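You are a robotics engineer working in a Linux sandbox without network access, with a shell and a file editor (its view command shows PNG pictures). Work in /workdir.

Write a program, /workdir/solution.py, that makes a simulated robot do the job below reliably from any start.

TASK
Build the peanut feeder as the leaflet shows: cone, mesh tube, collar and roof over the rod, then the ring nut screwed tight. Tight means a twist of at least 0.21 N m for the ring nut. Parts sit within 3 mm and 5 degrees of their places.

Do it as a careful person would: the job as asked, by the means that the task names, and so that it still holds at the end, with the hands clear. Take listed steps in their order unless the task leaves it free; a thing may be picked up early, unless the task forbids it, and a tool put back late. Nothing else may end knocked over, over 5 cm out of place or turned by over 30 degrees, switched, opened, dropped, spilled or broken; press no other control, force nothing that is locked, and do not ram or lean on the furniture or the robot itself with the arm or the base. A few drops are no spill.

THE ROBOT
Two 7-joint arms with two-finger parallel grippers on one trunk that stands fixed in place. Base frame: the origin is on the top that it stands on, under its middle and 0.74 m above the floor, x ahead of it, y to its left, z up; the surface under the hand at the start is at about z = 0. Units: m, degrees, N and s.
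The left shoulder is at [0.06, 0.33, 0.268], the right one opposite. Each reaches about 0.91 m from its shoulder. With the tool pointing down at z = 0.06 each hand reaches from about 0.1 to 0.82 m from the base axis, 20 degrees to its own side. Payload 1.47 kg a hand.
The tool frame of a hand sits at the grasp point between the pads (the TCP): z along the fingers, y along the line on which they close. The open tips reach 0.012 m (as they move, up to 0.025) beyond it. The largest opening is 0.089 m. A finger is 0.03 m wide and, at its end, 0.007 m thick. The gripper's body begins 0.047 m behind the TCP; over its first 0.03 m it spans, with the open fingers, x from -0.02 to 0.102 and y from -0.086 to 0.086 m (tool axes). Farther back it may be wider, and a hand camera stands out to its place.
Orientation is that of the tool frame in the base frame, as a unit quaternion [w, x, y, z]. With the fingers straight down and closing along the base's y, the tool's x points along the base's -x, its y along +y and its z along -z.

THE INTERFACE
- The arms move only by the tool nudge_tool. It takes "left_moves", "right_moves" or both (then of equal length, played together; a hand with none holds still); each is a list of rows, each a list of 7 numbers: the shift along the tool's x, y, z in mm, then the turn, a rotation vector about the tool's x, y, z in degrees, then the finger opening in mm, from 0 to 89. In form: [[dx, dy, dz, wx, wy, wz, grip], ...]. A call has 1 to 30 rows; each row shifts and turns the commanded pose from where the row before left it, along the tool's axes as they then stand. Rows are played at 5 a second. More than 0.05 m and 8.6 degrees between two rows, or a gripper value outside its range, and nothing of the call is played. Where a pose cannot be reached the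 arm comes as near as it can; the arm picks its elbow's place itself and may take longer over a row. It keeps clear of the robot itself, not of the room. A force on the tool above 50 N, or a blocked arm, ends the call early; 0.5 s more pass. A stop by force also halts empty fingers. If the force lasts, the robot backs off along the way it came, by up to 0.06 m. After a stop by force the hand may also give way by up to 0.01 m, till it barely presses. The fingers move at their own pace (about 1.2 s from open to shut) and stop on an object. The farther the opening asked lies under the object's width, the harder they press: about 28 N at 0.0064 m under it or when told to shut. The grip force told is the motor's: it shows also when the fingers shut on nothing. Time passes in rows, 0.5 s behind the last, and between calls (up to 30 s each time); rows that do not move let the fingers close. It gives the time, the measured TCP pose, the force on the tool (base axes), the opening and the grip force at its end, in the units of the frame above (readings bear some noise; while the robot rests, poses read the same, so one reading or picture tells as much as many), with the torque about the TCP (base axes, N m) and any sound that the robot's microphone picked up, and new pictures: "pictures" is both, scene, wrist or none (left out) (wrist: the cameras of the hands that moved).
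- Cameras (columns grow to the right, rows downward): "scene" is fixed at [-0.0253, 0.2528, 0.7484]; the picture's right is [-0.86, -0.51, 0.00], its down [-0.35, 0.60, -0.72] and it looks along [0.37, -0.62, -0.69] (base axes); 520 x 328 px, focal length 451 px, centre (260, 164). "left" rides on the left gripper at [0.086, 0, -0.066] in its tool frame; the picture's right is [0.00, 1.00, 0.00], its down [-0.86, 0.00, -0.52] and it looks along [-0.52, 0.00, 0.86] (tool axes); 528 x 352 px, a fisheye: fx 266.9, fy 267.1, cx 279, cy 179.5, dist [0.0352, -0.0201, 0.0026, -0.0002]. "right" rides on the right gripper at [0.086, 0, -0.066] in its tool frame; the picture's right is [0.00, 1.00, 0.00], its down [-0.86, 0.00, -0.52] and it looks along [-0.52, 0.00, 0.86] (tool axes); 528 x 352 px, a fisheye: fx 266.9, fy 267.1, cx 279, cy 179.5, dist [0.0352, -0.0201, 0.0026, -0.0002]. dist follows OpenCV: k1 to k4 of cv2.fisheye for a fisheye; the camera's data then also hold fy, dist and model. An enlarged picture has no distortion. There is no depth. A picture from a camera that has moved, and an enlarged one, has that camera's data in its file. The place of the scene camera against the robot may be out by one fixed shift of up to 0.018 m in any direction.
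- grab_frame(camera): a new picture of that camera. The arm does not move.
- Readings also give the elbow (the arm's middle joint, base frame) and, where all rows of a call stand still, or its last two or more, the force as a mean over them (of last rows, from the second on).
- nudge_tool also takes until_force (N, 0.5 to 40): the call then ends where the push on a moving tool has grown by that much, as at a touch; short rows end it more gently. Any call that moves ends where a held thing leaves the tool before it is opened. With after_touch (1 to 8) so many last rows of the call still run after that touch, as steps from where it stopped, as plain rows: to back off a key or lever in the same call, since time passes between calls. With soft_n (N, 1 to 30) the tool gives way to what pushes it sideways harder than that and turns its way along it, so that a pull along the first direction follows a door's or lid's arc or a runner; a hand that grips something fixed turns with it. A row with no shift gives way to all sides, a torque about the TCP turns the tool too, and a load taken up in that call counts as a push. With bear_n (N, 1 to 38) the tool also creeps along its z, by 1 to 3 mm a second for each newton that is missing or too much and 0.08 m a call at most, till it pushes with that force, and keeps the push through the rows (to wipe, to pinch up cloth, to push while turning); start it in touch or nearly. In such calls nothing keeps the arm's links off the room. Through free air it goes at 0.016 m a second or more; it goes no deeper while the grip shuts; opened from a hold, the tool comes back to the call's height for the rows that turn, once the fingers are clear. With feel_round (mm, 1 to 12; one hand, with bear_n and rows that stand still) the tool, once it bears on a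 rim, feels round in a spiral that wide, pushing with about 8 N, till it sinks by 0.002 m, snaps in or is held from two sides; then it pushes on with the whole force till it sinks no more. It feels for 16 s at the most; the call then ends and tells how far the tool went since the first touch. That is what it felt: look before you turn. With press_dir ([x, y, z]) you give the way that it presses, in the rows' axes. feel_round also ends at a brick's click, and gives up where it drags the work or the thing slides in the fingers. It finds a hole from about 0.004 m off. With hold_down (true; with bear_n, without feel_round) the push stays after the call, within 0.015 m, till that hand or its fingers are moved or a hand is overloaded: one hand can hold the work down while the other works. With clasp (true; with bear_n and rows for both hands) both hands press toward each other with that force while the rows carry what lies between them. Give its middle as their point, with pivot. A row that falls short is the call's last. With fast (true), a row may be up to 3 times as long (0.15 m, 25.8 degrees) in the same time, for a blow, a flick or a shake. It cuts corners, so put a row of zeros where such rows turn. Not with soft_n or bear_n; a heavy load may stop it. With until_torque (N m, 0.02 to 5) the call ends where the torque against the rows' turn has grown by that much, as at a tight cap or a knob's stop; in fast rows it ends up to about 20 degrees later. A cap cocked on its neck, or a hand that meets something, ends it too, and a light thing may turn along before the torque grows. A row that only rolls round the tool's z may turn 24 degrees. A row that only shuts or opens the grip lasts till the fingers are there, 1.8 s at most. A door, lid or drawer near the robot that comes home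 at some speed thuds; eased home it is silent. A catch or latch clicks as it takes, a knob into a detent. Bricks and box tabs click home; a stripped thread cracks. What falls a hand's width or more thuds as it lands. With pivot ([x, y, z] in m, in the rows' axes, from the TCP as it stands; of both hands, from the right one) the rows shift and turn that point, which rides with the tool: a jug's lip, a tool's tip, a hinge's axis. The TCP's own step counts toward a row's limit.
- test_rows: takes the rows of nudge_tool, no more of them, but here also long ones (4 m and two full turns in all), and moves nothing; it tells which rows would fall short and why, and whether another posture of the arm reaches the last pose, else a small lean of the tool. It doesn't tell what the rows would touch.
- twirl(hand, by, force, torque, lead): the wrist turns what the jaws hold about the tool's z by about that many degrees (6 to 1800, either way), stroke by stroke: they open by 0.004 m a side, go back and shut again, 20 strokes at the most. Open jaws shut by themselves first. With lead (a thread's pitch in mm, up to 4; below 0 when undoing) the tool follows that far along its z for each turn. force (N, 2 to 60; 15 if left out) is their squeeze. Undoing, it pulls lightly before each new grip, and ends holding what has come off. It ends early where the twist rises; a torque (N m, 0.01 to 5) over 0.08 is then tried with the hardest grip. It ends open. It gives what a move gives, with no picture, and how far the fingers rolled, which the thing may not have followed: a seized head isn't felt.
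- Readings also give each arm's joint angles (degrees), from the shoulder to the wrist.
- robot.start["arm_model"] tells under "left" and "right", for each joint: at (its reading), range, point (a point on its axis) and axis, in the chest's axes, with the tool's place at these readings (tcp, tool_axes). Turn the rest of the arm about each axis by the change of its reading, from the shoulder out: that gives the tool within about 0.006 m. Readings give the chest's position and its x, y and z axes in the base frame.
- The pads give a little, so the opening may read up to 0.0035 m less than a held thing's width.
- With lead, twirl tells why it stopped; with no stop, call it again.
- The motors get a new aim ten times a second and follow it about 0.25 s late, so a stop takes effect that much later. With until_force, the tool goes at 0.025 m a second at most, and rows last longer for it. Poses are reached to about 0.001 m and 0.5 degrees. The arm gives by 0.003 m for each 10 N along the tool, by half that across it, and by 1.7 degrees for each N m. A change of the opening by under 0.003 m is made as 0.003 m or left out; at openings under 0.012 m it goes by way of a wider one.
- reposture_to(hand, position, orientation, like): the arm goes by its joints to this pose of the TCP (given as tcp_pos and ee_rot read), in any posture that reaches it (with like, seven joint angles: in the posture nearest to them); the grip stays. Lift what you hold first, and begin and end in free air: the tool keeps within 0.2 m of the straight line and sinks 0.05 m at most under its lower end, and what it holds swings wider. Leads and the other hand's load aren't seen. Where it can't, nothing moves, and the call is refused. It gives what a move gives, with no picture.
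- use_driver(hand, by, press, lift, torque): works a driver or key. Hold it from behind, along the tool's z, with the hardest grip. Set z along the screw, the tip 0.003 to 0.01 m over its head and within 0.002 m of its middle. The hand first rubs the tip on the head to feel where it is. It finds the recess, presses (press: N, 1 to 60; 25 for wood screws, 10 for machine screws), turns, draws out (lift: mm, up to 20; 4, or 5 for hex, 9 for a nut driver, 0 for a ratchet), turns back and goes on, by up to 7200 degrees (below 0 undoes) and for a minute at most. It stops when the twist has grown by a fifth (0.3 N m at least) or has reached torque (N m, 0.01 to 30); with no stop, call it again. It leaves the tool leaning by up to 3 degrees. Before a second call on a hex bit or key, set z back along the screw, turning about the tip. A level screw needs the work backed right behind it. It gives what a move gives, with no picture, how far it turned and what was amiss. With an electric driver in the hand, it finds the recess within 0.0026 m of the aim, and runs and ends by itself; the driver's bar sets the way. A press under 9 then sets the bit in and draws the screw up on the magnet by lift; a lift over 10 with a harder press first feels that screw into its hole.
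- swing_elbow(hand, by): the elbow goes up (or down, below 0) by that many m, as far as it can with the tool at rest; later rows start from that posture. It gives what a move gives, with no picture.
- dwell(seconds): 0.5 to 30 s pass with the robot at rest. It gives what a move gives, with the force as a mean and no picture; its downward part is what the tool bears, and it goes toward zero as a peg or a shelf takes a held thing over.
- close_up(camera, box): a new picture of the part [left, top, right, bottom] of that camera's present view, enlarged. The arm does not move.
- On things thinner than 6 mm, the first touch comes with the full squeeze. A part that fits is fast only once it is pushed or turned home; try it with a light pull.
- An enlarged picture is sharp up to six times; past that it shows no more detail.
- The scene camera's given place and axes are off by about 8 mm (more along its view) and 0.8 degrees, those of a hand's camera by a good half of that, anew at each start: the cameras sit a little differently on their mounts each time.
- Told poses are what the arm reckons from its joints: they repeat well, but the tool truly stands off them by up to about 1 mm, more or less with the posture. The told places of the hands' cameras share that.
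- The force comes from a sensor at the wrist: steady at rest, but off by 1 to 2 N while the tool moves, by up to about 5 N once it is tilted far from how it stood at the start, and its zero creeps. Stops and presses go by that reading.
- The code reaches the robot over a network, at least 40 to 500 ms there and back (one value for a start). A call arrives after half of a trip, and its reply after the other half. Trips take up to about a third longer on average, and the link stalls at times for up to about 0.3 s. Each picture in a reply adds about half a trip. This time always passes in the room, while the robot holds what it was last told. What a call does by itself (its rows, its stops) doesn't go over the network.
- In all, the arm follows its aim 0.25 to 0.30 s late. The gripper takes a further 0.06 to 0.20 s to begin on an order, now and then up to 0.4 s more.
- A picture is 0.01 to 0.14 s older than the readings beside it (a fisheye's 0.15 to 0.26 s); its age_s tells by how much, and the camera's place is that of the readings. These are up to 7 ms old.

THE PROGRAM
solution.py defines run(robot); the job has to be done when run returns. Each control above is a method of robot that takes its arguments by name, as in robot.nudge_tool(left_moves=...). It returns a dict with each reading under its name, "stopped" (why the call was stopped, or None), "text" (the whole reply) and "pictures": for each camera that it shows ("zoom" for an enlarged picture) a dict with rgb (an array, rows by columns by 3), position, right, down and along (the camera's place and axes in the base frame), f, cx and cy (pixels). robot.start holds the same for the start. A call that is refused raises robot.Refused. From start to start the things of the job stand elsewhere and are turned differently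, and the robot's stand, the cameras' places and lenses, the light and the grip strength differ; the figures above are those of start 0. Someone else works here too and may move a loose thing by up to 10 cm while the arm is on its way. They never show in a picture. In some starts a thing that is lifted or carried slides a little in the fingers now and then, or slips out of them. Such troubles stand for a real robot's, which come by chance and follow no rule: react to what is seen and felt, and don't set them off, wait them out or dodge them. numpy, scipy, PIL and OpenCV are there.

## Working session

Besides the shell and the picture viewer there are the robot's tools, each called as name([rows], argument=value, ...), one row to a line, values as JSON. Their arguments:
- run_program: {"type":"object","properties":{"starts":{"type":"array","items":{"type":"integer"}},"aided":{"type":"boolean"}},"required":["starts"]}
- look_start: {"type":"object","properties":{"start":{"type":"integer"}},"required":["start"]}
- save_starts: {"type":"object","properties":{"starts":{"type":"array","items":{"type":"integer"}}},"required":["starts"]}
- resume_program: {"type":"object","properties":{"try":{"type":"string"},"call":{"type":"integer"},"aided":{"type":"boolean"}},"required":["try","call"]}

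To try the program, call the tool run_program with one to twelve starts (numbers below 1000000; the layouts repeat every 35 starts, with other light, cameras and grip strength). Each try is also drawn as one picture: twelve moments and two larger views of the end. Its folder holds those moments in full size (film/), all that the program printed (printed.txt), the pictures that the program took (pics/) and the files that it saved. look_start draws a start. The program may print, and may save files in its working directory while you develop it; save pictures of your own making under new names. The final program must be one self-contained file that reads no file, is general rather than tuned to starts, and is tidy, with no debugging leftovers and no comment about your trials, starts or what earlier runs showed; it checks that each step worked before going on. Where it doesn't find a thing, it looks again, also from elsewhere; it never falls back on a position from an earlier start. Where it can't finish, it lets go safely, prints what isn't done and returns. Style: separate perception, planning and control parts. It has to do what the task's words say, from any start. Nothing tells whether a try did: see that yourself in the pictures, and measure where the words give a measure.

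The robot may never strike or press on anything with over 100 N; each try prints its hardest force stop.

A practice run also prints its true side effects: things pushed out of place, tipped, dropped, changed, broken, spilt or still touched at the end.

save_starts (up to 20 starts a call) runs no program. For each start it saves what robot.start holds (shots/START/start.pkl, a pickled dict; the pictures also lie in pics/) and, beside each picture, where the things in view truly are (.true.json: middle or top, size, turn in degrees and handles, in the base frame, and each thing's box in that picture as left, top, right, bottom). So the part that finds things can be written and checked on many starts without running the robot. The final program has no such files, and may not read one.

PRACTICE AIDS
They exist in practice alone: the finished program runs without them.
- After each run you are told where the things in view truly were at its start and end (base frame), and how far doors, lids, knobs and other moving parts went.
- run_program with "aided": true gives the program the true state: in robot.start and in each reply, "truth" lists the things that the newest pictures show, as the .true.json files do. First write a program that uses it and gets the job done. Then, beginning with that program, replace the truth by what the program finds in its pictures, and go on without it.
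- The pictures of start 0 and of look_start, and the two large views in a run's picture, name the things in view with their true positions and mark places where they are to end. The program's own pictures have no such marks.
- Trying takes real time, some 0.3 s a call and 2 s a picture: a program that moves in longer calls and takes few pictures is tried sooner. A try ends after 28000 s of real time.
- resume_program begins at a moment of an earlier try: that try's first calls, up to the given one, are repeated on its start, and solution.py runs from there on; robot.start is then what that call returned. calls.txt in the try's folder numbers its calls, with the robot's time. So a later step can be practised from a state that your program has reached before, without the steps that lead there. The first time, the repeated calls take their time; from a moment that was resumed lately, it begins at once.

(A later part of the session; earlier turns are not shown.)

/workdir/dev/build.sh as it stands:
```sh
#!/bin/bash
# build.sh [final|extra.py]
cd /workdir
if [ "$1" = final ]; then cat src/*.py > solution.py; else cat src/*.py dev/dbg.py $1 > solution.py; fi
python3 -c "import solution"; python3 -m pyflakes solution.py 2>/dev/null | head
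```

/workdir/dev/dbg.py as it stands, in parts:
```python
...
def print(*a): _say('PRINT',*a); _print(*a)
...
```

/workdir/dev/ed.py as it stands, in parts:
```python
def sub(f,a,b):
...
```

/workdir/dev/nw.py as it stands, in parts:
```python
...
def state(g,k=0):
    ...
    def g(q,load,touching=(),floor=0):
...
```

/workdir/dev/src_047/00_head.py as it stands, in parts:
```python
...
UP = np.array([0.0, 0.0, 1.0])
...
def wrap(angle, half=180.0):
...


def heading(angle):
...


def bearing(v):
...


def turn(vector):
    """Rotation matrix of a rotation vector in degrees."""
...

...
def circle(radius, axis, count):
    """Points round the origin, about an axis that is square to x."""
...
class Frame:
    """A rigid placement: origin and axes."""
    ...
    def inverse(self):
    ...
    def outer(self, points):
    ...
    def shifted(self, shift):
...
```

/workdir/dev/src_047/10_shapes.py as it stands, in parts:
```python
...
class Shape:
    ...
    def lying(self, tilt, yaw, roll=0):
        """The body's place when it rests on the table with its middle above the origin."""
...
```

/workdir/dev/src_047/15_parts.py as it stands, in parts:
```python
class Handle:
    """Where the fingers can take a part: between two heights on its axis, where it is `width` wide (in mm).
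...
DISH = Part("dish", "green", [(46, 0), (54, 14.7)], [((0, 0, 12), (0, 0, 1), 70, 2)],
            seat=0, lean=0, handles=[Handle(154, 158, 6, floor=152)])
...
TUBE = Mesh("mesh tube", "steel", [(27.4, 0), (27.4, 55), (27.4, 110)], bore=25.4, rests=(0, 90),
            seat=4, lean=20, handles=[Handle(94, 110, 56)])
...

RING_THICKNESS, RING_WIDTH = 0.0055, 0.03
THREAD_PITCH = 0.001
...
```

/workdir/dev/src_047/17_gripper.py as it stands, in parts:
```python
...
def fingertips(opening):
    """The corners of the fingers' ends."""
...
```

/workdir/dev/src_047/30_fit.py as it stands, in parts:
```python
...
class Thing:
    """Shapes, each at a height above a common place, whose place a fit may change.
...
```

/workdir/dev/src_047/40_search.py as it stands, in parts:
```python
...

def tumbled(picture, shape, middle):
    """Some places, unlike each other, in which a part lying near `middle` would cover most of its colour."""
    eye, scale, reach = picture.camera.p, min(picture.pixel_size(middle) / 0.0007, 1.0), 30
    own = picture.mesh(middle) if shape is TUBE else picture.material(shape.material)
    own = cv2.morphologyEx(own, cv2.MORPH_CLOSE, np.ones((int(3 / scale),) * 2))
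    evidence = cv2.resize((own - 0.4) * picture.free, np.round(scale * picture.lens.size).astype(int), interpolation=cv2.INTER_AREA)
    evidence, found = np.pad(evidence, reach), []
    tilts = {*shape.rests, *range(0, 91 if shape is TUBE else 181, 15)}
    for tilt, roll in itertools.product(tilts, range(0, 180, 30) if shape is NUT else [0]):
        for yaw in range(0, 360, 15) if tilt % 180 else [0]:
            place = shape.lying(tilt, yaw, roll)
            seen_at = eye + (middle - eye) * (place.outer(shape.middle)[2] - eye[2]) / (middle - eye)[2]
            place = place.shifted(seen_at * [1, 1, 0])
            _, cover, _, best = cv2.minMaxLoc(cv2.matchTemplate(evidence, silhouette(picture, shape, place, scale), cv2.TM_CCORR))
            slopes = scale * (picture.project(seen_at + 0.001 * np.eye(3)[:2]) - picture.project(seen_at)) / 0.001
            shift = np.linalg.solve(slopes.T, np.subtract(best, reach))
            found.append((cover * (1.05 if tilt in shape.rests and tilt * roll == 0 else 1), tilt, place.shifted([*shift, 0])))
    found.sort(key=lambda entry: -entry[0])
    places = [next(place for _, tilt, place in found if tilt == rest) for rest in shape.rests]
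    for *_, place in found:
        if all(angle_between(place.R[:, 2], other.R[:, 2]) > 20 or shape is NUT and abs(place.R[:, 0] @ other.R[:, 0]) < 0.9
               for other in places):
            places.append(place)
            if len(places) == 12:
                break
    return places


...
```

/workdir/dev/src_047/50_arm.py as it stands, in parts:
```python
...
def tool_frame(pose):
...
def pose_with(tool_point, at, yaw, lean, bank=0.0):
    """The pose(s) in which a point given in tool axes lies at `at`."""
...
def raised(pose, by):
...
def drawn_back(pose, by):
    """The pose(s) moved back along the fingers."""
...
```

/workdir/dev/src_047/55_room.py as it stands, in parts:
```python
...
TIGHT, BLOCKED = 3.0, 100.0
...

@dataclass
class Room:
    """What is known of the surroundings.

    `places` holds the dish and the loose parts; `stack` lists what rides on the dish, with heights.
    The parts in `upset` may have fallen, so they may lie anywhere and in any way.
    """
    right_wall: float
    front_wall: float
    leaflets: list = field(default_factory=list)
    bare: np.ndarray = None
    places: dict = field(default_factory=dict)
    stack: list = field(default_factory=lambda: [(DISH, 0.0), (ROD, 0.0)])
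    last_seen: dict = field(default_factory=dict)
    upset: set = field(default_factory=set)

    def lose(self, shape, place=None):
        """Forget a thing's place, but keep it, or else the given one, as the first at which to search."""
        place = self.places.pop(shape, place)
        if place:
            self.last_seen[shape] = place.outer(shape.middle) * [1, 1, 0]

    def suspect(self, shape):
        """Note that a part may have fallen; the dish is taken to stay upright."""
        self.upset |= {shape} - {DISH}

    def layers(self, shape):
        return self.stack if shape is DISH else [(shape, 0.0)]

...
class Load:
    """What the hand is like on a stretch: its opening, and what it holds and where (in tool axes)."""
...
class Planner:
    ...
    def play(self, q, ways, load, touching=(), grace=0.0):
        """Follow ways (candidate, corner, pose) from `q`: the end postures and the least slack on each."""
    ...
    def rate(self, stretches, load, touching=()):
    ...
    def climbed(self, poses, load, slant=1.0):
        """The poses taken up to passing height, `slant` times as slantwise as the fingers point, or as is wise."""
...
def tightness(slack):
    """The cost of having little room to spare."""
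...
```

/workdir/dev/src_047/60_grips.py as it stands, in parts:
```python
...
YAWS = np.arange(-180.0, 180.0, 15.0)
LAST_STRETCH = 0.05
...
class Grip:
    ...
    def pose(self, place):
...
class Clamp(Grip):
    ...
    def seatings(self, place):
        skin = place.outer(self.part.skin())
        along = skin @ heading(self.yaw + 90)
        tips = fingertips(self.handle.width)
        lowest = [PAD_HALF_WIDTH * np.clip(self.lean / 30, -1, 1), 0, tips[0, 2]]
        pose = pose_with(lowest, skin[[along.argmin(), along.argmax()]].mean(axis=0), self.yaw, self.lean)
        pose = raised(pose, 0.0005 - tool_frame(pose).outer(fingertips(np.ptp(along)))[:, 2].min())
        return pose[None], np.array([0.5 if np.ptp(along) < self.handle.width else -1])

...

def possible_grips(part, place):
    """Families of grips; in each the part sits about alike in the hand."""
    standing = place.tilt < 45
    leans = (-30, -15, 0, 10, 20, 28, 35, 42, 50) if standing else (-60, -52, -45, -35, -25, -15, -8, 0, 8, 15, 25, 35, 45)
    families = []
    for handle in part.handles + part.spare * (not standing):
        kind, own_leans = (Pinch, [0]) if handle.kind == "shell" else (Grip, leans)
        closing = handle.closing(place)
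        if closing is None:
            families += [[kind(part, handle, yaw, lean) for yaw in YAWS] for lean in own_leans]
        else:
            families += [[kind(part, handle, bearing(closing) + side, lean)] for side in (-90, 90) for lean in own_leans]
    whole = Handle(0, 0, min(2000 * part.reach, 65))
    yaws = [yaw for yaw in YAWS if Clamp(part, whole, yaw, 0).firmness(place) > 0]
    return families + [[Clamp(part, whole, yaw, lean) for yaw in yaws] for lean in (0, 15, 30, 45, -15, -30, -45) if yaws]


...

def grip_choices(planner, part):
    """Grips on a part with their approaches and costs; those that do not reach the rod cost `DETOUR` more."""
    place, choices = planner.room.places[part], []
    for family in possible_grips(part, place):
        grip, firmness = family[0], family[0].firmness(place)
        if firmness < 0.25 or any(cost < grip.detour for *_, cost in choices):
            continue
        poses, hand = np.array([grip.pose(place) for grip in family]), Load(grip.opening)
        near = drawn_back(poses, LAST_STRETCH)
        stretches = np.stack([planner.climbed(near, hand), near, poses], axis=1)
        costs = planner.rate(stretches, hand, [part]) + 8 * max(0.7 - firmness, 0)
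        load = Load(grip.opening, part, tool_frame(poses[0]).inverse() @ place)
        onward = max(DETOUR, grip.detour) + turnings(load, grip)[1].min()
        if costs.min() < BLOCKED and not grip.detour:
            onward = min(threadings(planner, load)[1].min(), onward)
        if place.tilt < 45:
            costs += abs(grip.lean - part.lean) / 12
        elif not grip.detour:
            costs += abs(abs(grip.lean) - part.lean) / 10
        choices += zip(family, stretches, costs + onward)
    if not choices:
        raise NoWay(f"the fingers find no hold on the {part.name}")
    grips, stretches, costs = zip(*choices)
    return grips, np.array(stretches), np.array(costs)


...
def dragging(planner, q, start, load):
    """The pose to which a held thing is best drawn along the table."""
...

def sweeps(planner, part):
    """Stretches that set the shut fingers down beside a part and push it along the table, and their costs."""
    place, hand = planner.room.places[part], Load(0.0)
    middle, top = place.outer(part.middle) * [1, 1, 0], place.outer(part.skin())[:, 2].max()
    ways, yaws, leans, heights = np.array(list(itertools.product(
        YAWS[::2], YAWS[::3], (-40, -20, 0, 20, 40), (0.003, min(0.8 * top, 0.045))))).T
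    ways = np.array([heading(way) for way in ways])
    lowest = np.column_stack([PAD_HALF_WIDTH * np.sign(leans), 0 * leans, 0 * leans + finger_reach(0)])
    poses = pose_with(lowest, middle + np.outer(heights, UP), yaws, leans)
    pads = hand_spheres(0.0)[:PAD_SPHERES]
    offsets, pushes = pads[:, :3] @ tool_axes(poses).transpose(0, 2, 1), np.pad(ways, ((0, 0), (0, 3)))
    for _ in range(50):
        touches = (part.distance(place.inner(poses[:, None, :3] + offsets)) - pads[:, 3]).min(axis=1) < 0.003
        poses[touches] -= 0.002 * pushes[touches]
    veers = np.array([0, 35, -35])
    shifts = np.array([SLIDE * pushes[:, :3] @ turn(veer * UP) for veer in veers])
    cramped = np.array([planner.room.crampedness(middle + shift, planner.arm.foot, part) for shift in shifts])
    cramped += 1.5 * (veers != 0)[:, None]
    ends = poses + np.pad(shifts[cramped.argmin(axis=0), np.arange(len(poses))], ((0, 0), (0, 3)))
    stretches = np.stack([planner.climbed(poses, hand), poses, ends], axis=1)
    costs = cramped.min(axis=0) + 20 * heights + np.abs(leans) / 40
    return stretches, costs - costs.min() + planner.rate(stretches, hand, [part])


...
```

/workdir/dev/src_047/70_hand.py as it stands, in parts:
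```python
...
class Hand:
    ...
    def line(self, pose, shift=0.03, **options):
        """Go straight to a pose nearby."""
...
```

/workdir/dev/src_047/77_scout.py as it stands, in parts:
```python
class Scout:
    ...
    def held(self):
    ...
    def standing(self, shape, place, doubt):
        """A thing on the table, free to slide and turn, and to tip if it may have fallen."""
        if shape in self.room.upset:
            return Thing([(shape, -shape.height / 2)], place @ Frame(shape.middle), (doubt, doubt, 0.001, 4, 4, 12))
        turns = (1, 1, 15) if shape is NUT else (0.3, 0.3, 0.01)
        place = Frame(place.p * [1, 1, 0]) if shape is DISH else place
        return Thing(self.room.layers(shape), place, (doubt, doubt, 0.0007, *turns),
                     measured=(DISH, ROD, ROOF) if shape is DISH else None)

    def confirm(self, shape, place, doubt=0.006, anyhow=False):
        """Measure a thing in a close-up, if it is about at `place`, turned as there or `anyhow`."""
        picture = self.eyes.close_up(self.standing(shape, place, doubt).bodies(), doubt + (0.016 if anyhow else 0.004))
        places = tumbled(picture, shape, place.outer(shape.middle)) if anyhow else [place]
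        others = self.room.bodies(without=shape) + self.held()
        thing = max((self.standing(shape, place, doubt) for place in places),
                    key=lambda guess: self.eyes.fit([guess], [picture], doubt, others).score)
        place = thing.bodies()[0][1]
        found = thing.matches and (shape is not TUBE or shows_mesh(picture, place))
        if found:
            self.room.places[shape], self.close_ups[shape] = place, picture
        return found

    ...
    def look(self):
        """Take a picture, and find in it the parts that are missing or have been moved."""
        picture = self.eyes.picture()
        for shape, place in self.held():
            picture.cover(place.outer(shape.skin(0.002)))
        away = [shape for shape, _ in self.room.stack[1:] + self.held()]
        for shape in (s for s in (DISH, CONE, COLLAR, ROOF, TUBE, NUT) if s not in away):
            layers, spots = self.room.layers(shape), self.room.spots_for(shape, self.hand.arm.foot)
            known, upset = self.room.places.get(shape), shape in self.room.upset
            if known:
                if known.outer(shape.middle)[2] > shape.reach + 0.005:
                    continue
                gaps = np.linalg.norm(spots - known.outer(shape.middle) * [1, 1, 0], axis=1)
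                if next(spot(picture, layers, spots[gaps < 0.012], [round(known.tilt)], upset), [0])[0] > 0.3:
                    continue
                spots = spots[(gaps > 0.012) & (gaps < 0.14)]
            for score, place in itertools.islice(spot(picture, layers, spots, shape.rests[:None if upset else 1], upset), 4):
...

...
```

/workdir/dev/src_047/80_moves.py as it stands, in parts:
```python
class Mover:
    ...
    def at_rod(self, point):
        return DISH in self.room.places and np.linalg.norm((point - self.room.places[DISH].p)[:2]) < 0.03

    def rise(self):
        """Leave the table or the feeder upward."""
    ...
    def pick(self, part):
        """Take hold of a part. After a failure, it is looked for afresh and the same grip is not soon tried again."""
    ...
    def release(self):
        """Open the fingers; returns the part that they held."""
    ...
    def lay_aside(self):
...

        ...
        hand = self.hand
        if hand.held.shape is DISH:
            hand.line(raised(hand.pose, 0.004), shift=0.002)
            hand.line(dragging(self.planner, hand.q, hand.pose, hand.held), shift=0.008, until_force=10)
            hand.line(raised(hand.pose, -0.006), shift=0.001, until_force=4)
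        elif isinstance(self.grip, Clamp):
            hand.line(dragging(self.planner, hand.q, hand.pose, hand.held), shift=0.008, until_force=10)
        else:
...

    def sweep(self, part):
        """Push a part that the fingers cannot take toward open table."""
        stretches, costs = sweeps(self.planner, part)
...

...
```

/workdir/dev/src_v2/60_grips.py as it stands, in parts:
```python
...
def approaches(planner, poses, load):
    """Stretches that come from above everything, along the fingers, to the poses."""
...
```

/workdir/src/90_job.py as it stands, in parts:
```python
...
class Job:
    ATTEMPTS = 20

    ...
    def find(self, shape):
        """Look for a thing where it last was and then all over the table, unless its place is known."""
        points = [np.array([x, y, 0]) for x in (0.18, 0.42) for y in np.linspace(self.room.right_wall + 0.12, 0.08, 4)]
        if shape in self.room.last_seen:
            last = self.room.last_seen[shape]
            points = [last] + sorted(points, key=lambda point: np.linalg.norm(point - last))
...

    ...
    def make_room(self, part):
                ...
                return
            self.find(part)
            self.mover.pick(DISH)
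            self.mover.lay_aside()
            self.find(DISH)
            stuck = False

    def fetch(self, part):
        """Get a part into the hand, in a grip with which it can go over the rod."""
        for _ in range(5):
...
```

```bash
cd /workdir && PYTHONPATH=dev python3 - <<'E'
from ed import sub
sub('15_parts.py','''RING_THICKNESS, RING_WIDTH''','''BOWL_RADIUS, BOWL_HEIGHT, BOWL_FLOOR = *DISH.profile[-1], 0.005
RING_THICKNESS, RING_WIDTH''')
sub('40_search.py','''def tumbled(picture, shape, middle):
    """Some places, unlike each other, in which a part lying near `middle` would cover most of its colour."""
''','''def tumbled(picture, shape, middle, ground):
    """Some places, unlike each other, in which a part lying near `middle` would cover most of its colour.

    It rests on something level at the height `ground`.
    """
''')
sub('40_search.py','''            place = shape.lying(tilt, yaw, roll)
''','''            place = shape.lying(tilt, yaw, roll).shifted(ground * UP)
''')
sub('55_room.py','''    def layers(self, shape):
''','''    def in_dish(self, shape, place=None):
        """Whether a part, at its known place or the given one, is over the dish's bowl."""
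        if shape is DISH or DISH not in self.places:
            return False
        middle = (place or self.places[shape]).outer(shape.middle)
        return np.linalg.norm((middle - self.places[DISH].p)[:2]) < BOWL_RADIUS

    def layers(self, shape):
''')
sub('77_scout.py','''            return Thing([(shape, -shape.height / 2)], place @ Frame(shape.middle), (doubt, doubt, 0.001, 4, 4, 12))
''','''            rise = 0.003 if self.room.in_dish(shape, place) else 0.001
            return Thing([(shape, -shape.height / 2)], place @ Frame(shape.middle), (doubt, doubt, rise, 4, 4, 12))
''')
sub('77_scout.py','''        places = tumbled(picture, shape, place.outer(shape.middle)) if anyhow else [place]
''','''        ground = BOWL_FLOOR * self.room.in_dish(shape, place)
        places = tumbled(picture, shape, place.outer(shape.middle), ground) if anyhow else [place]
''')
sub('77_scout.py','''                if known.outer(shape.middle)[2] > shape.reach + 0.005:
''','''                if self.room.in_dish(shape) or known.outer(shape.middle)[2] > shape.reach + 0.005:
''')
sub('60_grips.py','''        pose = raised(pose, 0.0005 - tool_frame(pose).outer(fingertips(np.ptp(along)))[:, 2].min())
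''','''        pose = raised(pose, self.handle.floor - tool_frame(pose).outer(fingertips(np.ptp(along)))[:, 2].min())
''')
sub('60_grips.py','''def possible_grips(part, place):
    """Families of grips; in each the part sits about alike in the hand."""
    standing = place.tilt < 45
''','''@dataclass
class Tongs(Clamp):
    """A clamp over the rim of the `dish` that stops short of the tube; it lifts out a part that has fallen in."""
    dish: Frame

    def seatings(self, place):
        (pose,), firmness = super().seatings(place)
        outward = np.sign(self.lean) * heading(self.yaw)
        nearest = ((tool_frame(pose).outer(fingertips(0)) - self.dish.p) @ outward).min()
        return np.array([pose + max(TUBE.bore - nearest, 0) * np.pad(outward, (0, 3))]), firmness


def tongs(part, place, dish):
    whole = Handle(0, 0, min(2000 * part.reach, 65), floor=1000 * BOWL_HEIGHT + 1.8)
    side = bearing(place.outer(part.middle) - dish.p)
    return [[Tongs(part, whole, side + aside + 180 * (lean < 0), lean, dish) for aside in (0, -10, 10)]
            for lean in (48, 40, -45, -55, -65)]


def possible_grips(room, part):
    """Families of grips; in each the part sits about alike in the hand."""
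    place = room.places[part]
    standing = place.tilt < 45
''')
sub('60_grips.py','''    whole = Handle(0, 0, min(2000 * part.reach, 65))
    yaws =''','''    if room.in_dish(part):
        return families + tongs(part, place, room.places[DISH])
    whole = Handle(0, 0, min(2000 * part.reach, 65), floor=0.5)
    yaws =''')
sub('60_grips.py','''    for family in possible_grips(part, place):
''','''    for family in possible_grips(planner.room, part):
''')
sub('60_grips.py','''        poses, hand = np.array([grip.pose(place) for grip in family]), Load(grip.opening)
        near = drawn_back(poses, LAST_STRETCH)
        stretches = np.stack([planner.climbed(near, hand), near, poses], axis=1)
        costs = planner.rate(stretches, hand, [part]) + 8 * max(0.7 - firmness, 0)
        load = Load(grip.opening, part, tool_frame(poses[0]).inverse() @ place)
''','''        stretches, costs = approaches(planner, family, [place] * len(family))
        costs += 8 * max(0.7 - firmness, 0)
        load = Load(grip.opening, part, tool_frame(stretches[0, -1]).inverse() @ place)
''')
sub('60_grips.py','''def grip_choices(planner, part):
''','''def approaches(planner, grips, places):
    """Stretches that come down along the fingers to like grips on a part at these places, and their costs."""
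    poses, hand = np.array([grip.pose(place) for grip, place in zip(grips, places)]), Load(grips[0].opening)
    near = drawn_back(poses, LAST_STRETCH)
    stretches = np.stack([planner.climbed(near, hand, 0.4 if isinstance(grips[0], Tongs) else 1), near, poses], axis=1)
    return stretches, planner.rate(stretches, hand, [grips[0].part])


def grip_choices(planner, part):
''')
sub('60_grips.py','''def sweeps(planner, part):
''','''def turns_of_dish(planner, part):
    """For each turn of the dish in `YAWS`, the cost of then lifting a part out of it."""
    dish, room = planner.room.places[DISH], planner.room
    places = [Frame(dish.p, turn(yaw * UP)) @ room.places[part].shifted(-dish.p) for yaw in YAWS]
    grips = zip(*([family[0] for family in tongs(part, place, dish)] for place in places))
    costs = np.min([approaches(planner, alike, places)[1] for alike in grips], axis=0)
    return np.min(costs + np.abs(wrap(YAWS[:, None] - YAWS)) / 2, axis=1)


def sweeps(planner, part):
''')
sub('80_moves.py','''        if hand.held.shape is DISH:
            hand.line(raised(hand.pose, 0.004), shift=0.002)
            hand.line(dragging(self.planner, hand.q, hand.pose, hand.held), shift=0.008, until_force=10)
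            hand.line(raised(hand.pose, -0.006), shift=0.001, until_force=4)
        elif isinstance(self.grip, Clamp):
''','''        if hand.held.shape is DISH:
            self.carry_feeder(dragging(self.planner, hand.q, hand.pose, hand.held))
        elif type(self.grip) is Clamp:
''')
sub('80_moves.py','''    def sweep(self, part):
''','''    def carry_feeder(self, pose):
        """Move the held feeder to a pose nearby, just above the table, and set it down."""
        hand = self.hand
        hand.line(raised(hand.pose, 0.004), shift=0.002)
        hand.line(raised(pose, 0.003), shift=0.008, until_force=10)
        hand.line(raised(hand.pose, -0.006), shift=0.001, until_force=4)

    def turn_feeder(self, part):
        """Turn the feeder by its rod, to bring a part that lies in the dish to a side with room for the hand."""
        hand, costs = self.hand, turns_of_dish(self.planner, part)
        self.pick(DISH)
        in_hand, (yaw, lean, bank) = hand.frame.inverse() @ self.room.places.pop(part), hand.pose[3:]
        ends = pose_with(hand.held.seat.p, hand.frame.outer(hand.held.seat.p), yaw + 0.99 * YAWS, lean, bank)
        slack = self.planner.play(hand.q, np.stack(np.broadcast_arrays(hand.pose, ends), axis=1), hand.held)[1]
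        self.carry_feeder(ends[np.argmin(costs + tightness(slack) + TIGHT * (YAWS == 0))])
        self.room.places[part] = hand.frame @ in_hand
        self.release()
        self.rise()

    def sweep(self, part):
''')
sub('80_moves.py','''self.room.places[DISH].p)[:2]) < 0.03''','''self.room.places[DISH].p)[:2]) < 0.025''')
sub('90_job.py','''                self.find(part)
                self.mover.sweep(part)
                continue
''','''                self.find(part)
                if self.room.in_dish(part):
                    self.mover.turn_feeder(part)
                    self.find(DISH)
                else:
                    self.mover.sweep(part)
                continue
''')
sub('90_job.py','''        if shape in self.room.last_seen:
            last =''','''        if DISH in self.room.places and shape in self.room.upset:
            points += list(self.room.places[DISH].outer(circle(0.15, UP, 4)))
        if shape in self.room.last_seen:
            last =''')
sub('90_job.py','ATTEMPTS = 20','ATTEMPTS = 14')
E
cat > dev/t_trough.py <<'E'
from nw import *
import time
pl,d,load,touch=state(sys.argv[1],int(sys.argv[2]))
room=pl.room; print({k.name:v.p for k,v in room.places.items()}, room.in_dish(S.NUT))
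t=time.time(); g,st,c=S.grip_choices(pl,S.NUT); print(time.time()-t)
for i in np.argsort(c)[:8]: print(type(g[i]).__name__,round(g[i].yaw),g[i].lean,c[i].round(1),st[i][[0,-1]].round(3).tolist())
t=time.time(); print(S.turns_of_dish(pl,S.NUT).round(1),time.time()-t)
dish=room.places[S.DISH]; part=S.NUT
places = [S.Frame(dish.p, S.turn(yaw * S.UP)) @ room.places[part].shifted(-dish.p) for yaw in S.YAWS]
print([round(S.bearing(p.outer(part.middle)-dish.p)) for p in places])
for alike in zip(*([family[0] for family in S.tongs(part, place, dish)] for place in places)):
    print(alike[0].lean,S.approaches(pl,alike,places)[1].round().astype(int))
E
cd dev && OMP_NUM_THREADS=1 python3 t_trough.py 047_start164 0
```

```text
{'dish': array([ 0.218, -0.071, -0.   ]), 'ring nut': array([ 0.182, -0.05 ,  0.018])} True
3.8289740085601807
Tongs 133 40 24.4 [[0.138, 0.021, 0.192, 133.441, 40.0, 0.0], [0.186, -0.029, 0.044, 133.441, 40.0, 0.0]]
Grip 28 15 349.4 [[0.253, -0.01, 0.197, 27.619, 15.0, 0.0], [0.214, -0.031, 0.031, 27.619, 15.0, 0.0]]
Grip 28 -8 350.0 [[0.187, -0.045, 0.196, 27.619, -8.0, 0.0], [0.208, -0.034, 0.027, 27.619, -8.0, 0.0]]
Grip 28 -15 350.1 [[0.167, -0.055, 0.197, 27.619, -15.0, 0.0], [0.207, -0.034, 0.028, 27.619, -15.0, 0.0]]
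Grip 28 8 350.7 [[0.232, -0.021, 0.196, 27.619, 8.0, 0.0], [0.212, -0.032, 0.032, 27.619, 8.0, 0.0]]
Grip 28 0 350.9 [[0.208, -0.034, 0.195, 27.619, 0.0, 0.0], [0.208, -0.034, 0.025, 27.619, 0.0, 0.0]]
Grip 28 -25 351.0 [[0.135, -0.072, 0.197, 27.619, -25.0, 0.0], [0.204, -0.036, 0.029, 27.619, -25.0, 0.0]]
Tongs 313 -45 351.1 [[0.132, 0.028, 0.192, 313.441, -45.0, 0.0], [0.185, -0.029, 0.044, 313.441, -45.0, 0.0]]
[ 1.7  1.7  1.8  1.8  1.8  1.8  1.8  9.3 16.8 24.3 24.5 17.   9.5  2.   9.5 17.  12.4  4.9 12.4 19.9 25.4 17.9 10.4  2.9] 0.9897909164428711
[-57, -42, -27, -12, 3, 18, 33, 48, 63, 78, 93, 108, 123, 138, 153, 168, -177, -162, -147, -132, -117, -102, -87, -72]
48 [  2   2   2   2   2   2   2 331 338 340 341 340 335  29 335 342 333 334 339 335 429 334 333 332]
40 [  2   2   2   2   2   2   2 330 335 337 338 336 332   2 333 337 332 336 342 337 342 334 333 334]
-45 [337   2   2   2   3 330 331 332 336 339 339 338 334   3 335 340 336 342 344 429 429 335 343 344]
-55 [  3   3   3   3   3   3   3 331 336 339 340 340 337 330 336 341 334   5 333 429 429 332 332   3]
-65 [  4 331   3 330 331 331 429 429 429 341 341 339 338 333 335 341 334 333 333 335 429 333 332  30]
```

```bash
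cd /workdir/dev && python3 rs.py 047_start164 202 4
```

```text
(no output)
```

resume_program(try="047_start164", call=202, aided=true)

```text
start 164: the program ran to its end; ended at 1078 s after 404 calls; force stops 0; side effects: none; picture: runs/050_start164/film.png
truly, at the start (base frame, m): feeder dish middle [0.221, -0.071, 0.079], turned -95.0 degrees; feeder cone middle [0.482, -0.175, 0.017], turned 107.0 degrees; mesh tube middle [0.392, -0.17, 0.055], turned 154.0 degrees; tube collar middle [0.311, -0.463, 0.012], turned -121.0 degrees; feeder roof middle [0.268, -0.241, 0.018], turned 73.0 degrees; ring nut middle [0.385, -0.292, 0.007], turned 50.0 degrees; peanut feeder leaflet middle [0.639, -0.121, 0.133], turned -90.0 degrees
truly, at the end (base frame, m): feeder dish middle [0.281, -0.127, 0.079], turned -98.0 degrees; feeder cone middle [0.281, -0.127, 0.021], turned -57.0 degrees; mesh tube middle [0.282, -0.128, 0.059], turned -109.0 degrees; tube collar middle [0.282, -0.127, 0.118], turned -172.0 degrees; feeder roof middle [0.281, -0.127, 0.132], turned 108.0 degrees; ring nut middle [0.281, -0.127, 0.17], turned 92.0 degrees; bending pin middle [0.315, 0.558, 0.028], turned -90.0 degrees; bending jig leaflet middle [0.639, 0.45, 0.133], turned -90.0 degrees; brass roller middle [0.385, 0.586, 0.028], turned -90.0 degrees; brass roller middle [0.45, 0.586, 0.028], turned -90.0 degrees; bending pin middle [0.315, 0.608, 0.028], turned -90.0 degrees
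Trying again to ring nut: the hand did not get through (stopped in row 3 (right hand): the force on the tool changed by as much as was asked; the commanded pose now lies on the row's line, as far along as the tool got).
Trying again to ring nut: the ring nut slipped out of the fingers.
twist 0.38
```

```bash
cd /workdir; uptime; ls -la --time-style=full-iso runs/050_start164 | head -20; grep -v "fit <lambda>" runs/050_start164/dbg.txt | cut -c1-200 | head -120; tail -1 runs/050_start164/dbg.txt
```

```text
 02:07:17 up 18:57,  0 users,  load average: 0.05, 0.04, 0.05
total 89176
drwxr-xr-x   4 agent agent     4096 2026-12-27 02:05:14.618153750 +0000 .
drwxr-xr-x 138 agent agent     4096 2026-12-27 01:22:35.982268655 +0000 ..
-rw-r--r--   1 agent agent    13650 1970-01-01 00:00:00.000000000 +0000 calls.txt
-rw-r--r--   1 agent agent    54444 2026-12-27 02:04:15.562139036 +0000 dbg.txt
drwxr-xr-x   2 agent agent     4096 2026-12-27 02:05:14.558153752 +0000 film
-rw-r--r--   1 agent agent  1649112 1970-01-01 00:00:00.000000000 +0000 film.png
-rw-r--r--   1 agent agent  5328479 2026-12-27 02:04:15.558156402 +0000 fits.pkl
-rw-r--r--   1 agent agent 82900527 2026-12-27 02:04:15.546156402 +0000 log.pkl
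-rw-r--r--   1 agent agent    70844 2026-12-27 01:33:22.394268480 +0000 noway.pkl
drwxr-xr-x   2 agent agent    12288 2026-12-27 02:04:12.351490652 +0000 pics
-rw-r--r--   1 agent agent      298 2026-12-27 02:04:12.522156538 +0000 printed.txt
-rw-r--r--   1 agent agent   625810 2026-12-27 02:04:15.495822369 +0000 room.pkl
-rw-r--r--   1 agent agent   630716 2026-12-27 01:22:35.988195659 +0000 solution.py
[0] route to [245.0, -28.0, 303.0, 58.0, 12.0, 0.0] cost 0.8 min 0.8 total 0.9  cpu 1
[1]    nudge pass_through<travel<view 7  t 402.9 p [181.6, -29.1, 336.9] F [0.1, -0.2, 0.0] Tz -0.02 w 16.0  
[2]    nudge pass_through<travel<view 6  t 404.9 p [245.3, -27.7, 303.7] F [-0.2, -0.1, 0.1] Tz 0.01 w 16.0  
[2] arrived; joint miss 3 [ 87. -16. -25. 118.  -6.  89.   7.]
[5] NOWAY from [ 0.245 -0.028  0.304 58.124 11.681 -0.468] [ 87. -16. -25. 118.  -6.  89.   7.] min cost 350.8 [  0.169  -0.056   0.197  31.153 -15.      0.   ]
[5] route to [218.0, 10.0, 303.0, 65.0, 12.0, 0.0] cost 0.8 min 0.8 total 0.8  cpu 9
[6]    nudge pass_through<travel<view 5  t 416.3 p [218.0, 10.3, 302.7] F [-0.4, -0.1, 0.0] Tz 0.01 w 26.0  
[6] arrived; joint miss 1 [ 90. -11. -22. 113.  -3.  89.   3.]
[8] route to [218.0, -71.0, 237.0, -105.0, 0.0, 0.0] cost 3.2 min 3.2 total 5.8 JOINTS [[90, -11, -22, 113, -3, 89, 3], [53, -11, 10, 119, -1, 68, 74], [36, -36, 19, 146, 12, 69, 153]] cpu 16
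[9]    repos go_by_joints<travel<hover_over 0  t 425.5 p [228.1, 23.3, 300.4] F [0.0, -0.2, -0.1] Tz 0.01 w 26.0  
[10]    repos go_by_joints<travel<hover_over 0  t 426.9 p [238.4, 36.3, 298.3] F [-0.1, 0.2, 0.3] Tz 0.0 w 26.0  
[11]    repos go_by_joints<travel<hover_over 0  t 428.2 p [249.5, 48.0, 294.6] F [-0.1, 0.2, 0.2] Tz 0.0 w 26.0  
[12]    repos go_by_joints<travel<hover_over 0  t 429.5 p [261.9, 59.5, 291.1] F [-0.1, 0.0, -0.2] Tz -0.01 w 26.0  
[13]    repos go_by_joints<travel<hover_over 0  t 430.8 p [249.6, 25.4, 284.0] F [-0.3, -0.1, -0.1] Tz 0.0 w 26.0  
[14]    repos go_by_joints<travel<hover_over 0  t 432.1 p [238.6, -7.8, 272.2] F [-0.3, 0.3, 0.0] Tz 0.0 w 26.0  
[15]    repos go_by_joints<travel<hover_over 0  t 433.5 p [227.5, -40.4, 255.6] F [0.1, 0.2, -0.1] Tz 0.01 w 26.0  
[16]    repos go_by_joints<travel<hover_over 0  t 434.8 p [218.0, -71.7, 236.3] F [0.0, 0.3, -0.1] Tz 0.0 w 26.0  
[17] arrived; joint miss 1 [ 36. -36.  20. 146.  12.  69. 152.]
[20]    nudge go<pick<turn_feeder 1 {'until_force': 10} t 437.3 p [217.3, -70.8, 226.9] F [-0.3, 0.0, 0.0] Tz -0.01 w 26.0  
[22]    nudge go<pick<turn_feeder 1  t 439.1 p [218.3, -71.6, 206.9] F [0.0, -0.3, -0.6] Tz 0.02 w 26.0  
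[23]    nudge go<reach_in<pick 6 {'until_force': 8} t 441.1 p [218.7, -71.1, 176.9] F [0.0, -0.1, 0.2] Tz 0.01 w 26.0  
[24]    nudge reach_in<pick<turn_feeder 1  t 442.0 p [218.8, -71.1, 177.1] F [-0.3, 0.1, 0.1] Tz 0.01 w 26.0  
[25]    nudge set_fingers<pick<turn_feeder 1  t 443.6 p [218.6, -71.0, 177.0] F [1.1, -0.4, -0.1] Tz 0.0 w 5.7  
[26]    nudge carry_feeder<turn_feeder<fetch 3  t 445.0 p [218.8, -71.0, 179.2] F [-0.3, -0.1, -5.3] Tz -0.01 w 5.7  
[27]    nudge carry_feeder<turn_feeder<fetch 3 {'until_force': 10} t 446.4 p [218.1, -70.9, 180.5] F [-0.3, 0.1, -5.2] Tz 0.0 w 5.7  
[28]    nudge carry_feeder<turn_feeder<fetch 7 {'until_force': 4} t 448.5 p [218.6, -70.7, 176.8] F [1.4, -0.2, 1.5] Tz 0.0 w 5.7  
[29]    nudge set_fingers<release<turn_feeder 1  t 449.9 p [218.4, -70.8, 175.9] F [-0.3, 0.0, 0.0] Tz -0.01 w 22.1  
[30]    nudge rise<turn_feeder<fetch 3  t 451.2 p [218.5, -70.7, 216.2] F [-0.1, 0.3, -0.2] Tz 0.0 w 22.1  
[30] route to [244.0, -28.0, 303.0, 58.0, 12.0, 0.0] cost 0.8 min 0.8 total 1.3  cpu 18
[31]    nudge pass_through<travel<view 9  t 454.1 p [243.8, -27.6, 302.8] F [-0.2, -0.2, -0.1] Tz 0.0 w 22.1  
[32]    nudge pass_through<travel<view 9  t 456.7 p [243.8, -27.7, 303.3] F [0.0, -0.2, -0.4] Tz 0.0 w 22.1  
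[33]    nudge pass_through<travel<view 9  t 459.3 p [243.8, -27.3, 302.9] F [0.0, 0.0, 0.1] Tz 0.0 w 22.1  
[33] arrived; joint miss 3 [ 58. -14.   0. 118.   0.  88.   0.]
[36] route to [201.0, -44.0, 303.0, 64.0, 12.0, 0.0] cost 0.8 min 0.8 total 0.8  cpu 20
[37]    nudge pass_through<travel<view 5  t 463.4 p [200.5, -44.1, 303.3] F [0.0, 0.0, 0.0] Tz 0.0 w 22.1  
[37] arrived; joint miss 3 [ 63. -21.   0. 124.   0.  89.   0.]
[39] route to [171.0, 56.0, 248.0, 74.0, 0.0, 0.0] cost 0.5 min 0.5 total 0.5  cpu 21
[40]    nudge pass_through<travel<view 7  t 467.3 p [170.9, 55.9, 248.6] F [-0.3, -0.2, 0.1] Tz 0.0 w 22.1  
[40] arrived; joint miss 1 [ 67. -14.   6. 128.   1.  66.  -1.]
[43] route to [305.0, -182.0, 325.0, 31.0, 25.0, 0.0] cost 2.1 min 1.7 total 2.2  cpu 23
[44]    nudge pass_through<travel<view 7  t 472.3 p [264.0, -46.8, 282.3] F [-0.1, 0.0, 0.1] Tz 0.0 w 22.1  
[45]    nudge pass_through<travel<view 7  t 474.5 p [304.5, -181.9, 324.8] F [-0.3, -0.2, 0.2] Tz 0.01 w 22.1  
[45] arrived; joint miss 1 [ 48. -16. -15. 116.  -2. 105.   4.]
[47] route to [407.0, -96.0, 307.0, 34.0, 0.0, 0.0] cost 0.0 min 0.0 total 0.0  cpu 24
[48]    nudge pass_through<travel<view 8  t 478.6 p [408.2, -96.1, 306.7] F [-0.4, -0.2, -0.1] Tz 0.0 w 22.1  
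[48] arrived; joint miss 1 [ 48. -12. -13. 116.  -3.  76.   3.]
[53] route to [409.0, 70.0, 307.0, 49.0, 0.0, 0.0] cost 0.0 min 0.0 total 0.0  cpu 27
[54]    nudge pass_through<travel<view 9  t 485.3 p [409.6, 71.0, 306.6] F [-0.2, 0.2, -0.1] Tz 0.0 w 22.1  
[54] arrived; joint miss 2 [54. 10. -5. 91.  1. 78. -0.]
[58] route to [415.0, -258.0, 356.0, 11.0, 0.0, 0.0] cost 0.4 min 0.0 total 2.8  cpu 29
[59]    nudge pass_through<travel<view 8  t 491.2 p [445.0, -105.8, 331.4] F [-0.2, -0.2, -0.2] Tz 0.0 w 22.1  
[60]    nudge pass_through<travel<view 7  t 493.4 p [415.4, -257.6, 356.9] F [-0.4, 0.1, -0.3] Tz 0.0 w 22.1  
[60] arrived; joint miss 2 [ 38. -24. -21. 117.  -8.  86.   8.]
[63] route to [178.0, -424.0, 356.0, -39.0, 0.0, 0.0] cost 1.1 min 1.0 total 4.9 JOINTS [[38, -24, -21, 117, -8, 86, 8], [16, 2, -3, 108, 17, 80, 4], [-39, -64, 0, 140, 0, 104, 1]] cpu 31
[64]    repos go_by_joints<travel<view 0  t 497.5 p [445.6, -209.1, 320.2] F [-0.4, 0.0, 0.1] Tz 0.0 w 22.1  
[65]    repos go_by_joints<travel<view 0  t 498.7 p [479.7, -168.7, 269.0] F [-0.4, 0.0, -0.4] Tz -0.01 w 22.1  
[66]    repos go_by_joints<travel<view 0  t 500.2 p [408.7, -310.6, 338.0] F [-0.4, -0.2, -0.2] Tz -0.01 w 22.1  
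[67]    repos go_by_joints<travel<view 0  t 501.8 p [295.2, -396.6, 365.2] F [-0.3, -0.1, -0.1] Tz -0.01 w 22.1  
[68]    repos go_by_joints<travel<view 0  t 503.1 p [177.4, -423.8, 356.2] F [-0.1, -0.1, 0.1] Tz 0.0 w 22.1  
[68] arrived; joint miss 1 [-38. -64.  -0. 140.  -0. 104.   1.]
[70] route to [345.0, -406.0, 297.0, -15.0, -12.0, 0.0] cost 0.8 min 0.8 total 0.9  cpu 32
[71]    nudge pass_through<travel<view 9  t 507.3 p [345.8, -405.7, 296.5] F [-0.3, -0.4, -0.2] Tz 0.01 w 22.1  
[71] arrived; joint miss 1 [-25. -48.   7. 147.   7.  69.  -6.]
[76] route to [181.0, -39.0, 303.0, 138.0, 12.0, 0.0] cost 0.8 min 0.8 total 1.1  cpu 35
[77]    nudge pass_through<travel<view 9  t 514.3 p [374.6, -273.2, 299.0] F [-0.4, -0.3, -0.2] Tz 0.01 w 22.1  
[78]    nudge pass_through<travel<view 9  t 516.9 p [296.9, -114.1, 301.0] F [-0.3, -0.3, -0.2] Tz 0.01 w 22.1  
[79]    nudge pass_through<travel<view 8  t 519.3 p [180.6, -38.3, 304.0] F [-0.2, 0.1, -0.2] Tz 0.01 w 22.1  
[79] arrived; joint miss 1 [ 31. -36.  34. 131.   7.  82. -80.]
[82] route to [151.0, -49.0, 303.0, 124.0, 12.0, 0.0] cost 1.2 min 1.2 total 1.3  cpu 37
[83]    nudge pass_through<travel<view 6  t 523.5 p [151.7, -48.6, 303.6] F [-0.4, 0.1, -0.1] Tz 0.0 w 22.1  
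[83] arrived; joint miss 0 [ 29. -39.  37. 130.  11.  88. -66.]
[88] route to [192.0, 72.0, 307.0, 154.0, 0.0, 0.0] cost 0.0 min 0.0 total 0.1  cpu 39
[89]    nudge pass_through<travel<view 8  t 529.4 p [191.5, 72.5, 306.2] F [-0.5, 0.2, -0.2] Tz 0.01 w 22.1  
[89] arrived; joint miss 1 [ 31. -14.  37. 115.   8.  76. -89.]
[91] route to [116.0, -95.0, 365.0, 111.0, 25.0, 0.0] cost 2.5 min 2.5 total 2.6  cpu 40
[92]    nudge pass_through<travel<view 11  t 533.9 p [115.7, -95.7, 364.9] F [-0.5, 0.1, -0.1] Tz 0.02 w 22.1  
[92] arrived; joint miss 2 [ 26. -41.  41. 119.   6. 109. -54.]
[97] route to [424.0, -103.0, 307.0, 114.0, 0.0, 0.0] cost 0.0 min 0.0 total 0.1  cpu 42
[98]    nudge pass_through<travel<view 8  t 539.6 p [256.4, -58.1, 335.9] F [-0.2, 0.3, -0.3] Tz 0.0 w 22.1  
[99]    nudge pass_through<travel<view 7  t 541.8 p [424.2, -102.6, 306.9] F [-0.5, 0.1, -0.1] Tz 0.0 w 22.1  
[99] arrived; joint miss 1 [ 13. -10.  17. 114.   3.  75. -84.]
[103] route to [428.0, 68.0, 307.0, 129.0, 0.0, 0.0] cost 0.1 min 0.1 total 0.2  cpu 45
[104]    nudge pass_through<travel<view 9  t 547.9 p [427.1, 68.2, 307.0] F [-0.3, 0.2, 0.1] Tz -0.01 w 22.1  
[104] arrived; joint miss 1 [ 24.  14.  27.  88.  -7.  80. -77.]
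[109] route to [419.0, -273.0, 307.0, 91.0, 0.0, 0.0] cost 0.0 min 0.0 total 0.2  cpu 47
[110]    nudge pass_through<travel<view 8  t 554.5 p [458.3, -116.8, 307.0] F [-0.4, -0.1, -0.2] Tz 0.0 w 22.1  
[111]    nudge pass_through<travel<view 7  t 556.7 p [419.2, -272.8, 306.7] F [-0.2, 0.4, -0.1] Tz 0.0 w 22.1  
[111] arrived; joint miss 0 [ -1. -23.   8. 126.   3.  77. -85.]
[113] route to [226.0, -409.0, 303.0, 21.0, 12.0, 0.0] cost 1.2 min 1.1 total 1.3  cpu 48
[114]    nudge pass_through<travel<view 9  t 561.0 p [387.5, -317.6, 305.7] F [-0.3, -0.3, -0.4] Tz 0.0 w 22.1  
[115]    nudge pass_through<travel<view 9  t 563.5 p [226.0, -407.7, 303.4] F [0.0, 0.3, -0.3] Tz 0.01 w 22.1  
[115] arrived; joint miss 1 [-19. -52.   2. 144.  -6.  98. -39.]
[116] route to [440.0, -382.0, 303.0, 65.0, 12.0, 0.0] cost 0.8 min 0.8 total 0.9  cpu 49
[117]    nudge pass_through<travel<view 10  t 567.1 p [440.0, -381.9, 302.6] F [-0.2, 0.3, -0.1] Tz 0.01 w 22.1  
[117] arrived; joint miss 1 [ -6. -15.   4. 120. -10.  80. -64.]
[118] route to [269.0, -71.0, 303.0, -2.0, 12.0, 0.0] cost 1.2 min 1.2 total 1.3  cpu 50
[119]    nudge pass_through<travel<view 9  t 570.7 p [398.4, -208.2, 303.4] F [-0.5, 0.2, -0.1] Tz 0.01 w 22.1  
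[120]    nudge pass_through<travel<view 9  t 573.2 p [269.3, -71.1, 303.6] F [-0.1, 0.2, 0.0] Tz 0.01 w 22.1  
[120] arrived; joint miss 1 [  3. -27.  33. 124.  21.  90.  32.]
[123] route to [119.0, -42.0, 297.0, -36.0, -12.0, 0.0] cost 1.4 min 1.4 total 1.5  cpu 51
[124]    nudge pass_through<travel<view 10  t 578.4 p [119.2, -42.0, 296.9] F [-0.3, 0.4, -0.2] Tz -0.01 w 22.1  
[124] arrived; joint miss 0 [  8. -63.  49. 132.  30.  95.  78.]
[127] route to [166.0, 83.0, 307.0, -6.0, 0.0, 0.0] cost 0.0 min 0.0 total 0.0  cpu 53
[128]    nudge pass_through<travel<view 8  t 583.0 p [165.4, 83.5, 307.3] F [0.0, 0.4, -0.3] Tz 0.0 w 22.1  
[128] arrived; joint miss 1 [ -6. -33.  64. 113.  30.  84.  57.]
[129] route to [240.0, -325.0, 395.0, -49.0, 12.0, 0.0] cost 2.3 min 2.3 total 2.4  cpu 53
[130]    nudge pass_through<travel<view 11  t 586.9 p [294.8, -128.7, 349.5] F [-0.3, 0.0, -0.3] Tz 0.0 w 22.1  
[131]    nudge pass_through<travel<view 11  t 589.9 p [239.7, -324.9, 395.2] F [-0.1, 0.1, -0.2] Tz 0.0 w 22.1  
[131] arrived; joint miss 3 [-20. -48.   5. 126.  11. 112.  35.]
[134] route to [236.0, -0.0, 197.0, 43.0, 15.0, 0.0] cost 0.0 min 0.0 total 0.1  cpu 58
[135]    nudge pass_through<travel<hover_over 9  t 597.9 p [294.8, -183.5, 296.3] F [0.0, 0.0, 0.3] Tz 0.0 w 26.0  
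[136]    nudge pass_through<travel<hover_over 8  t 600.3 p [236.0, -0.1, 196.8] F [-0.2, 0.2, -0.1] Tz 0.01 w 26.0  
[137] arrived; joint miss 2 [ 12.  -7.  46. 126.   9.  74.  11.]
[140]    nudge go<pick<fetch 5 {'until_force': 10} t 605.4 p [225.2, -9.7, 141.1] F [-0.5, 1.8, 1.1] Tz 0.0 w 25.6 stopped in row 3 (right hand): the force on the tool changed by as much as was asked;
[140] PRINT Trying again to ring nut: the hand did not get through (stopped in row 3 (right hand): the force on the tool changed by as much as was asked; the commanded pose now lies on the row's line,
[141]    nudge rise<travel<view 4  t 607.4 p [230.8, -5.5, 197.0] F [-0.2, 0.3, -0.1] Tz 0.01 w 26.0  
[141] route to [208.0, 2.0, 303.0, 66.0, 12.0, 0.0] cost 0.8 min 0.8 total 0.8  cpu 59
[142]    nudge pass_through<travel<view 7  t 609.7 p [208.4, 2.8, 303.0] F [0.0, 0.4, -0.1] Tz 0.02 w 26.0  
[142] arrived; joint miss 1 [ 18. -16.  42. 115.   9.  90.  -9.]
[145] route to [219.0, -72.0, 237.0, -105.0, 0.0, 0.0] cost 3.7 min 3.7 total 4.0  cpu 72
[404] cpu 129
```

```bash
cd /workdir && for r in runs/045* runs/047* runs/050*; do echo $r $(stat -c %y $r/solution.py | cut -c12-19) $(ls -tr --time-style=full-iso -l $r/pics | sed -n '2p;$p' | awk '{print substr($7,1,8)}') $(stat -c %y $r/dbg.txt | cut -c12-19) pics $(ls $r/pics/*.png | wc -l) $(tail -1 $r/dbg.txt); done; ls -tr --time-style=full-iso -l runs/050_start164/pics/*.png | awk '{print substr($7,1,8), $9}' | sed 's/runs.*pics.//' | awk 'NR%6==1'
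```

```text
runs/045_start105 22:14:05 00:00:00 00:00:00 22:34:48 pics 59 [326] cpu 62
runs/045_start107 22:14:51 00:00:00 00:00:00 22:34:44 pics 58 [320] cpu 57
runs/045_start110 22:14:51 00:00:00 00:00:00 22:36:22 pics 70 [370] cpu 85
runs/045_start113 22:13:21 00:00:00 00:00:00 22:33:25 pics 64 [333] cpu 74
runs/045_start117 22:14:52 00:00:00 00:00:00 22:36:27 pics 62 [356] cpu 76
runs/045_start119 22:14:50 00:00:00 00:00:00 22:38:51 pics 95 [394] cpu 139
runs/045_start122 22:14:04 00:00:00 00:00:00 22:33:18 pics 57 [330] cpu 58
runs/045_start124 22:13:19 00:00:00 00:00:00 22:34:59 pics 65 [353] cpu 81
runs/045_start127 22:13:20 00:00:00 00:00:00 22:50:16 pics 79 [673] cpu 154
runs/045_start132 22:14:07 00:00:00 00:00:00 22:39:55 pics 82 [428] cpu 114
runs/045_start134 22:14:07 00:00:00 00:00:00 22:34:26 pics 66 [350] cpu 82
runs/045_start139 22:13:21 00:00:00 00:00:00 22:33:25 pics 63 [345] cpu 70
runs/047_start127 23:13:01 00:00:00 00:00:00 23:54:18 pics 92 [600] cpu 183
runs/047_start152 23:13:02 00:00:00 00:00:00 23:47:15 pics 83 [506] cpu 149
runs/047_start154 23:13:22 00:00:00 00:00:00 23:37:38 pics 87 [413] cpu 106
runs/047_start162 23:13:25 00:00:00 00:00:00 23:48:58 pics 95 [587] cpu 200
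runs/047_start164 23:13:01 00:00:00 00:00:00 00:57:31 pics 406 [995] cpu 1417
runs/047_start197 23:13:01 00:00:00 00:00:00 23:13:11 pics 3 [2] cpu 0
runs/050_start164 01:22:35 00:00:00 00:00:00 02:04:15 pics 110 [404] cpu 129
00:00:00 661_zoom.png
00:00:00 506_zoom.png
00:00:00 468_right.png
00:00:00 447_right.png
00:00:00 419_zoom.png
00:00:00 393_zoom.png
00:00:00 380_zoom.png
00:00:00 370_zoom.png
00:00:00 358_right.png
00:00:00 349_zoom.png
00:00:00 340_zoom.png
00:00:00 332_zoom.png
00:00:00 325_right.png
00:00:00 314_zoom.png
00:00:00 300_zoom.png
00:00:00 293_zoom.png
00:00:00 284_right.png
00:00:00 262_zoom.png
00:00:00 244_zoom.png
```

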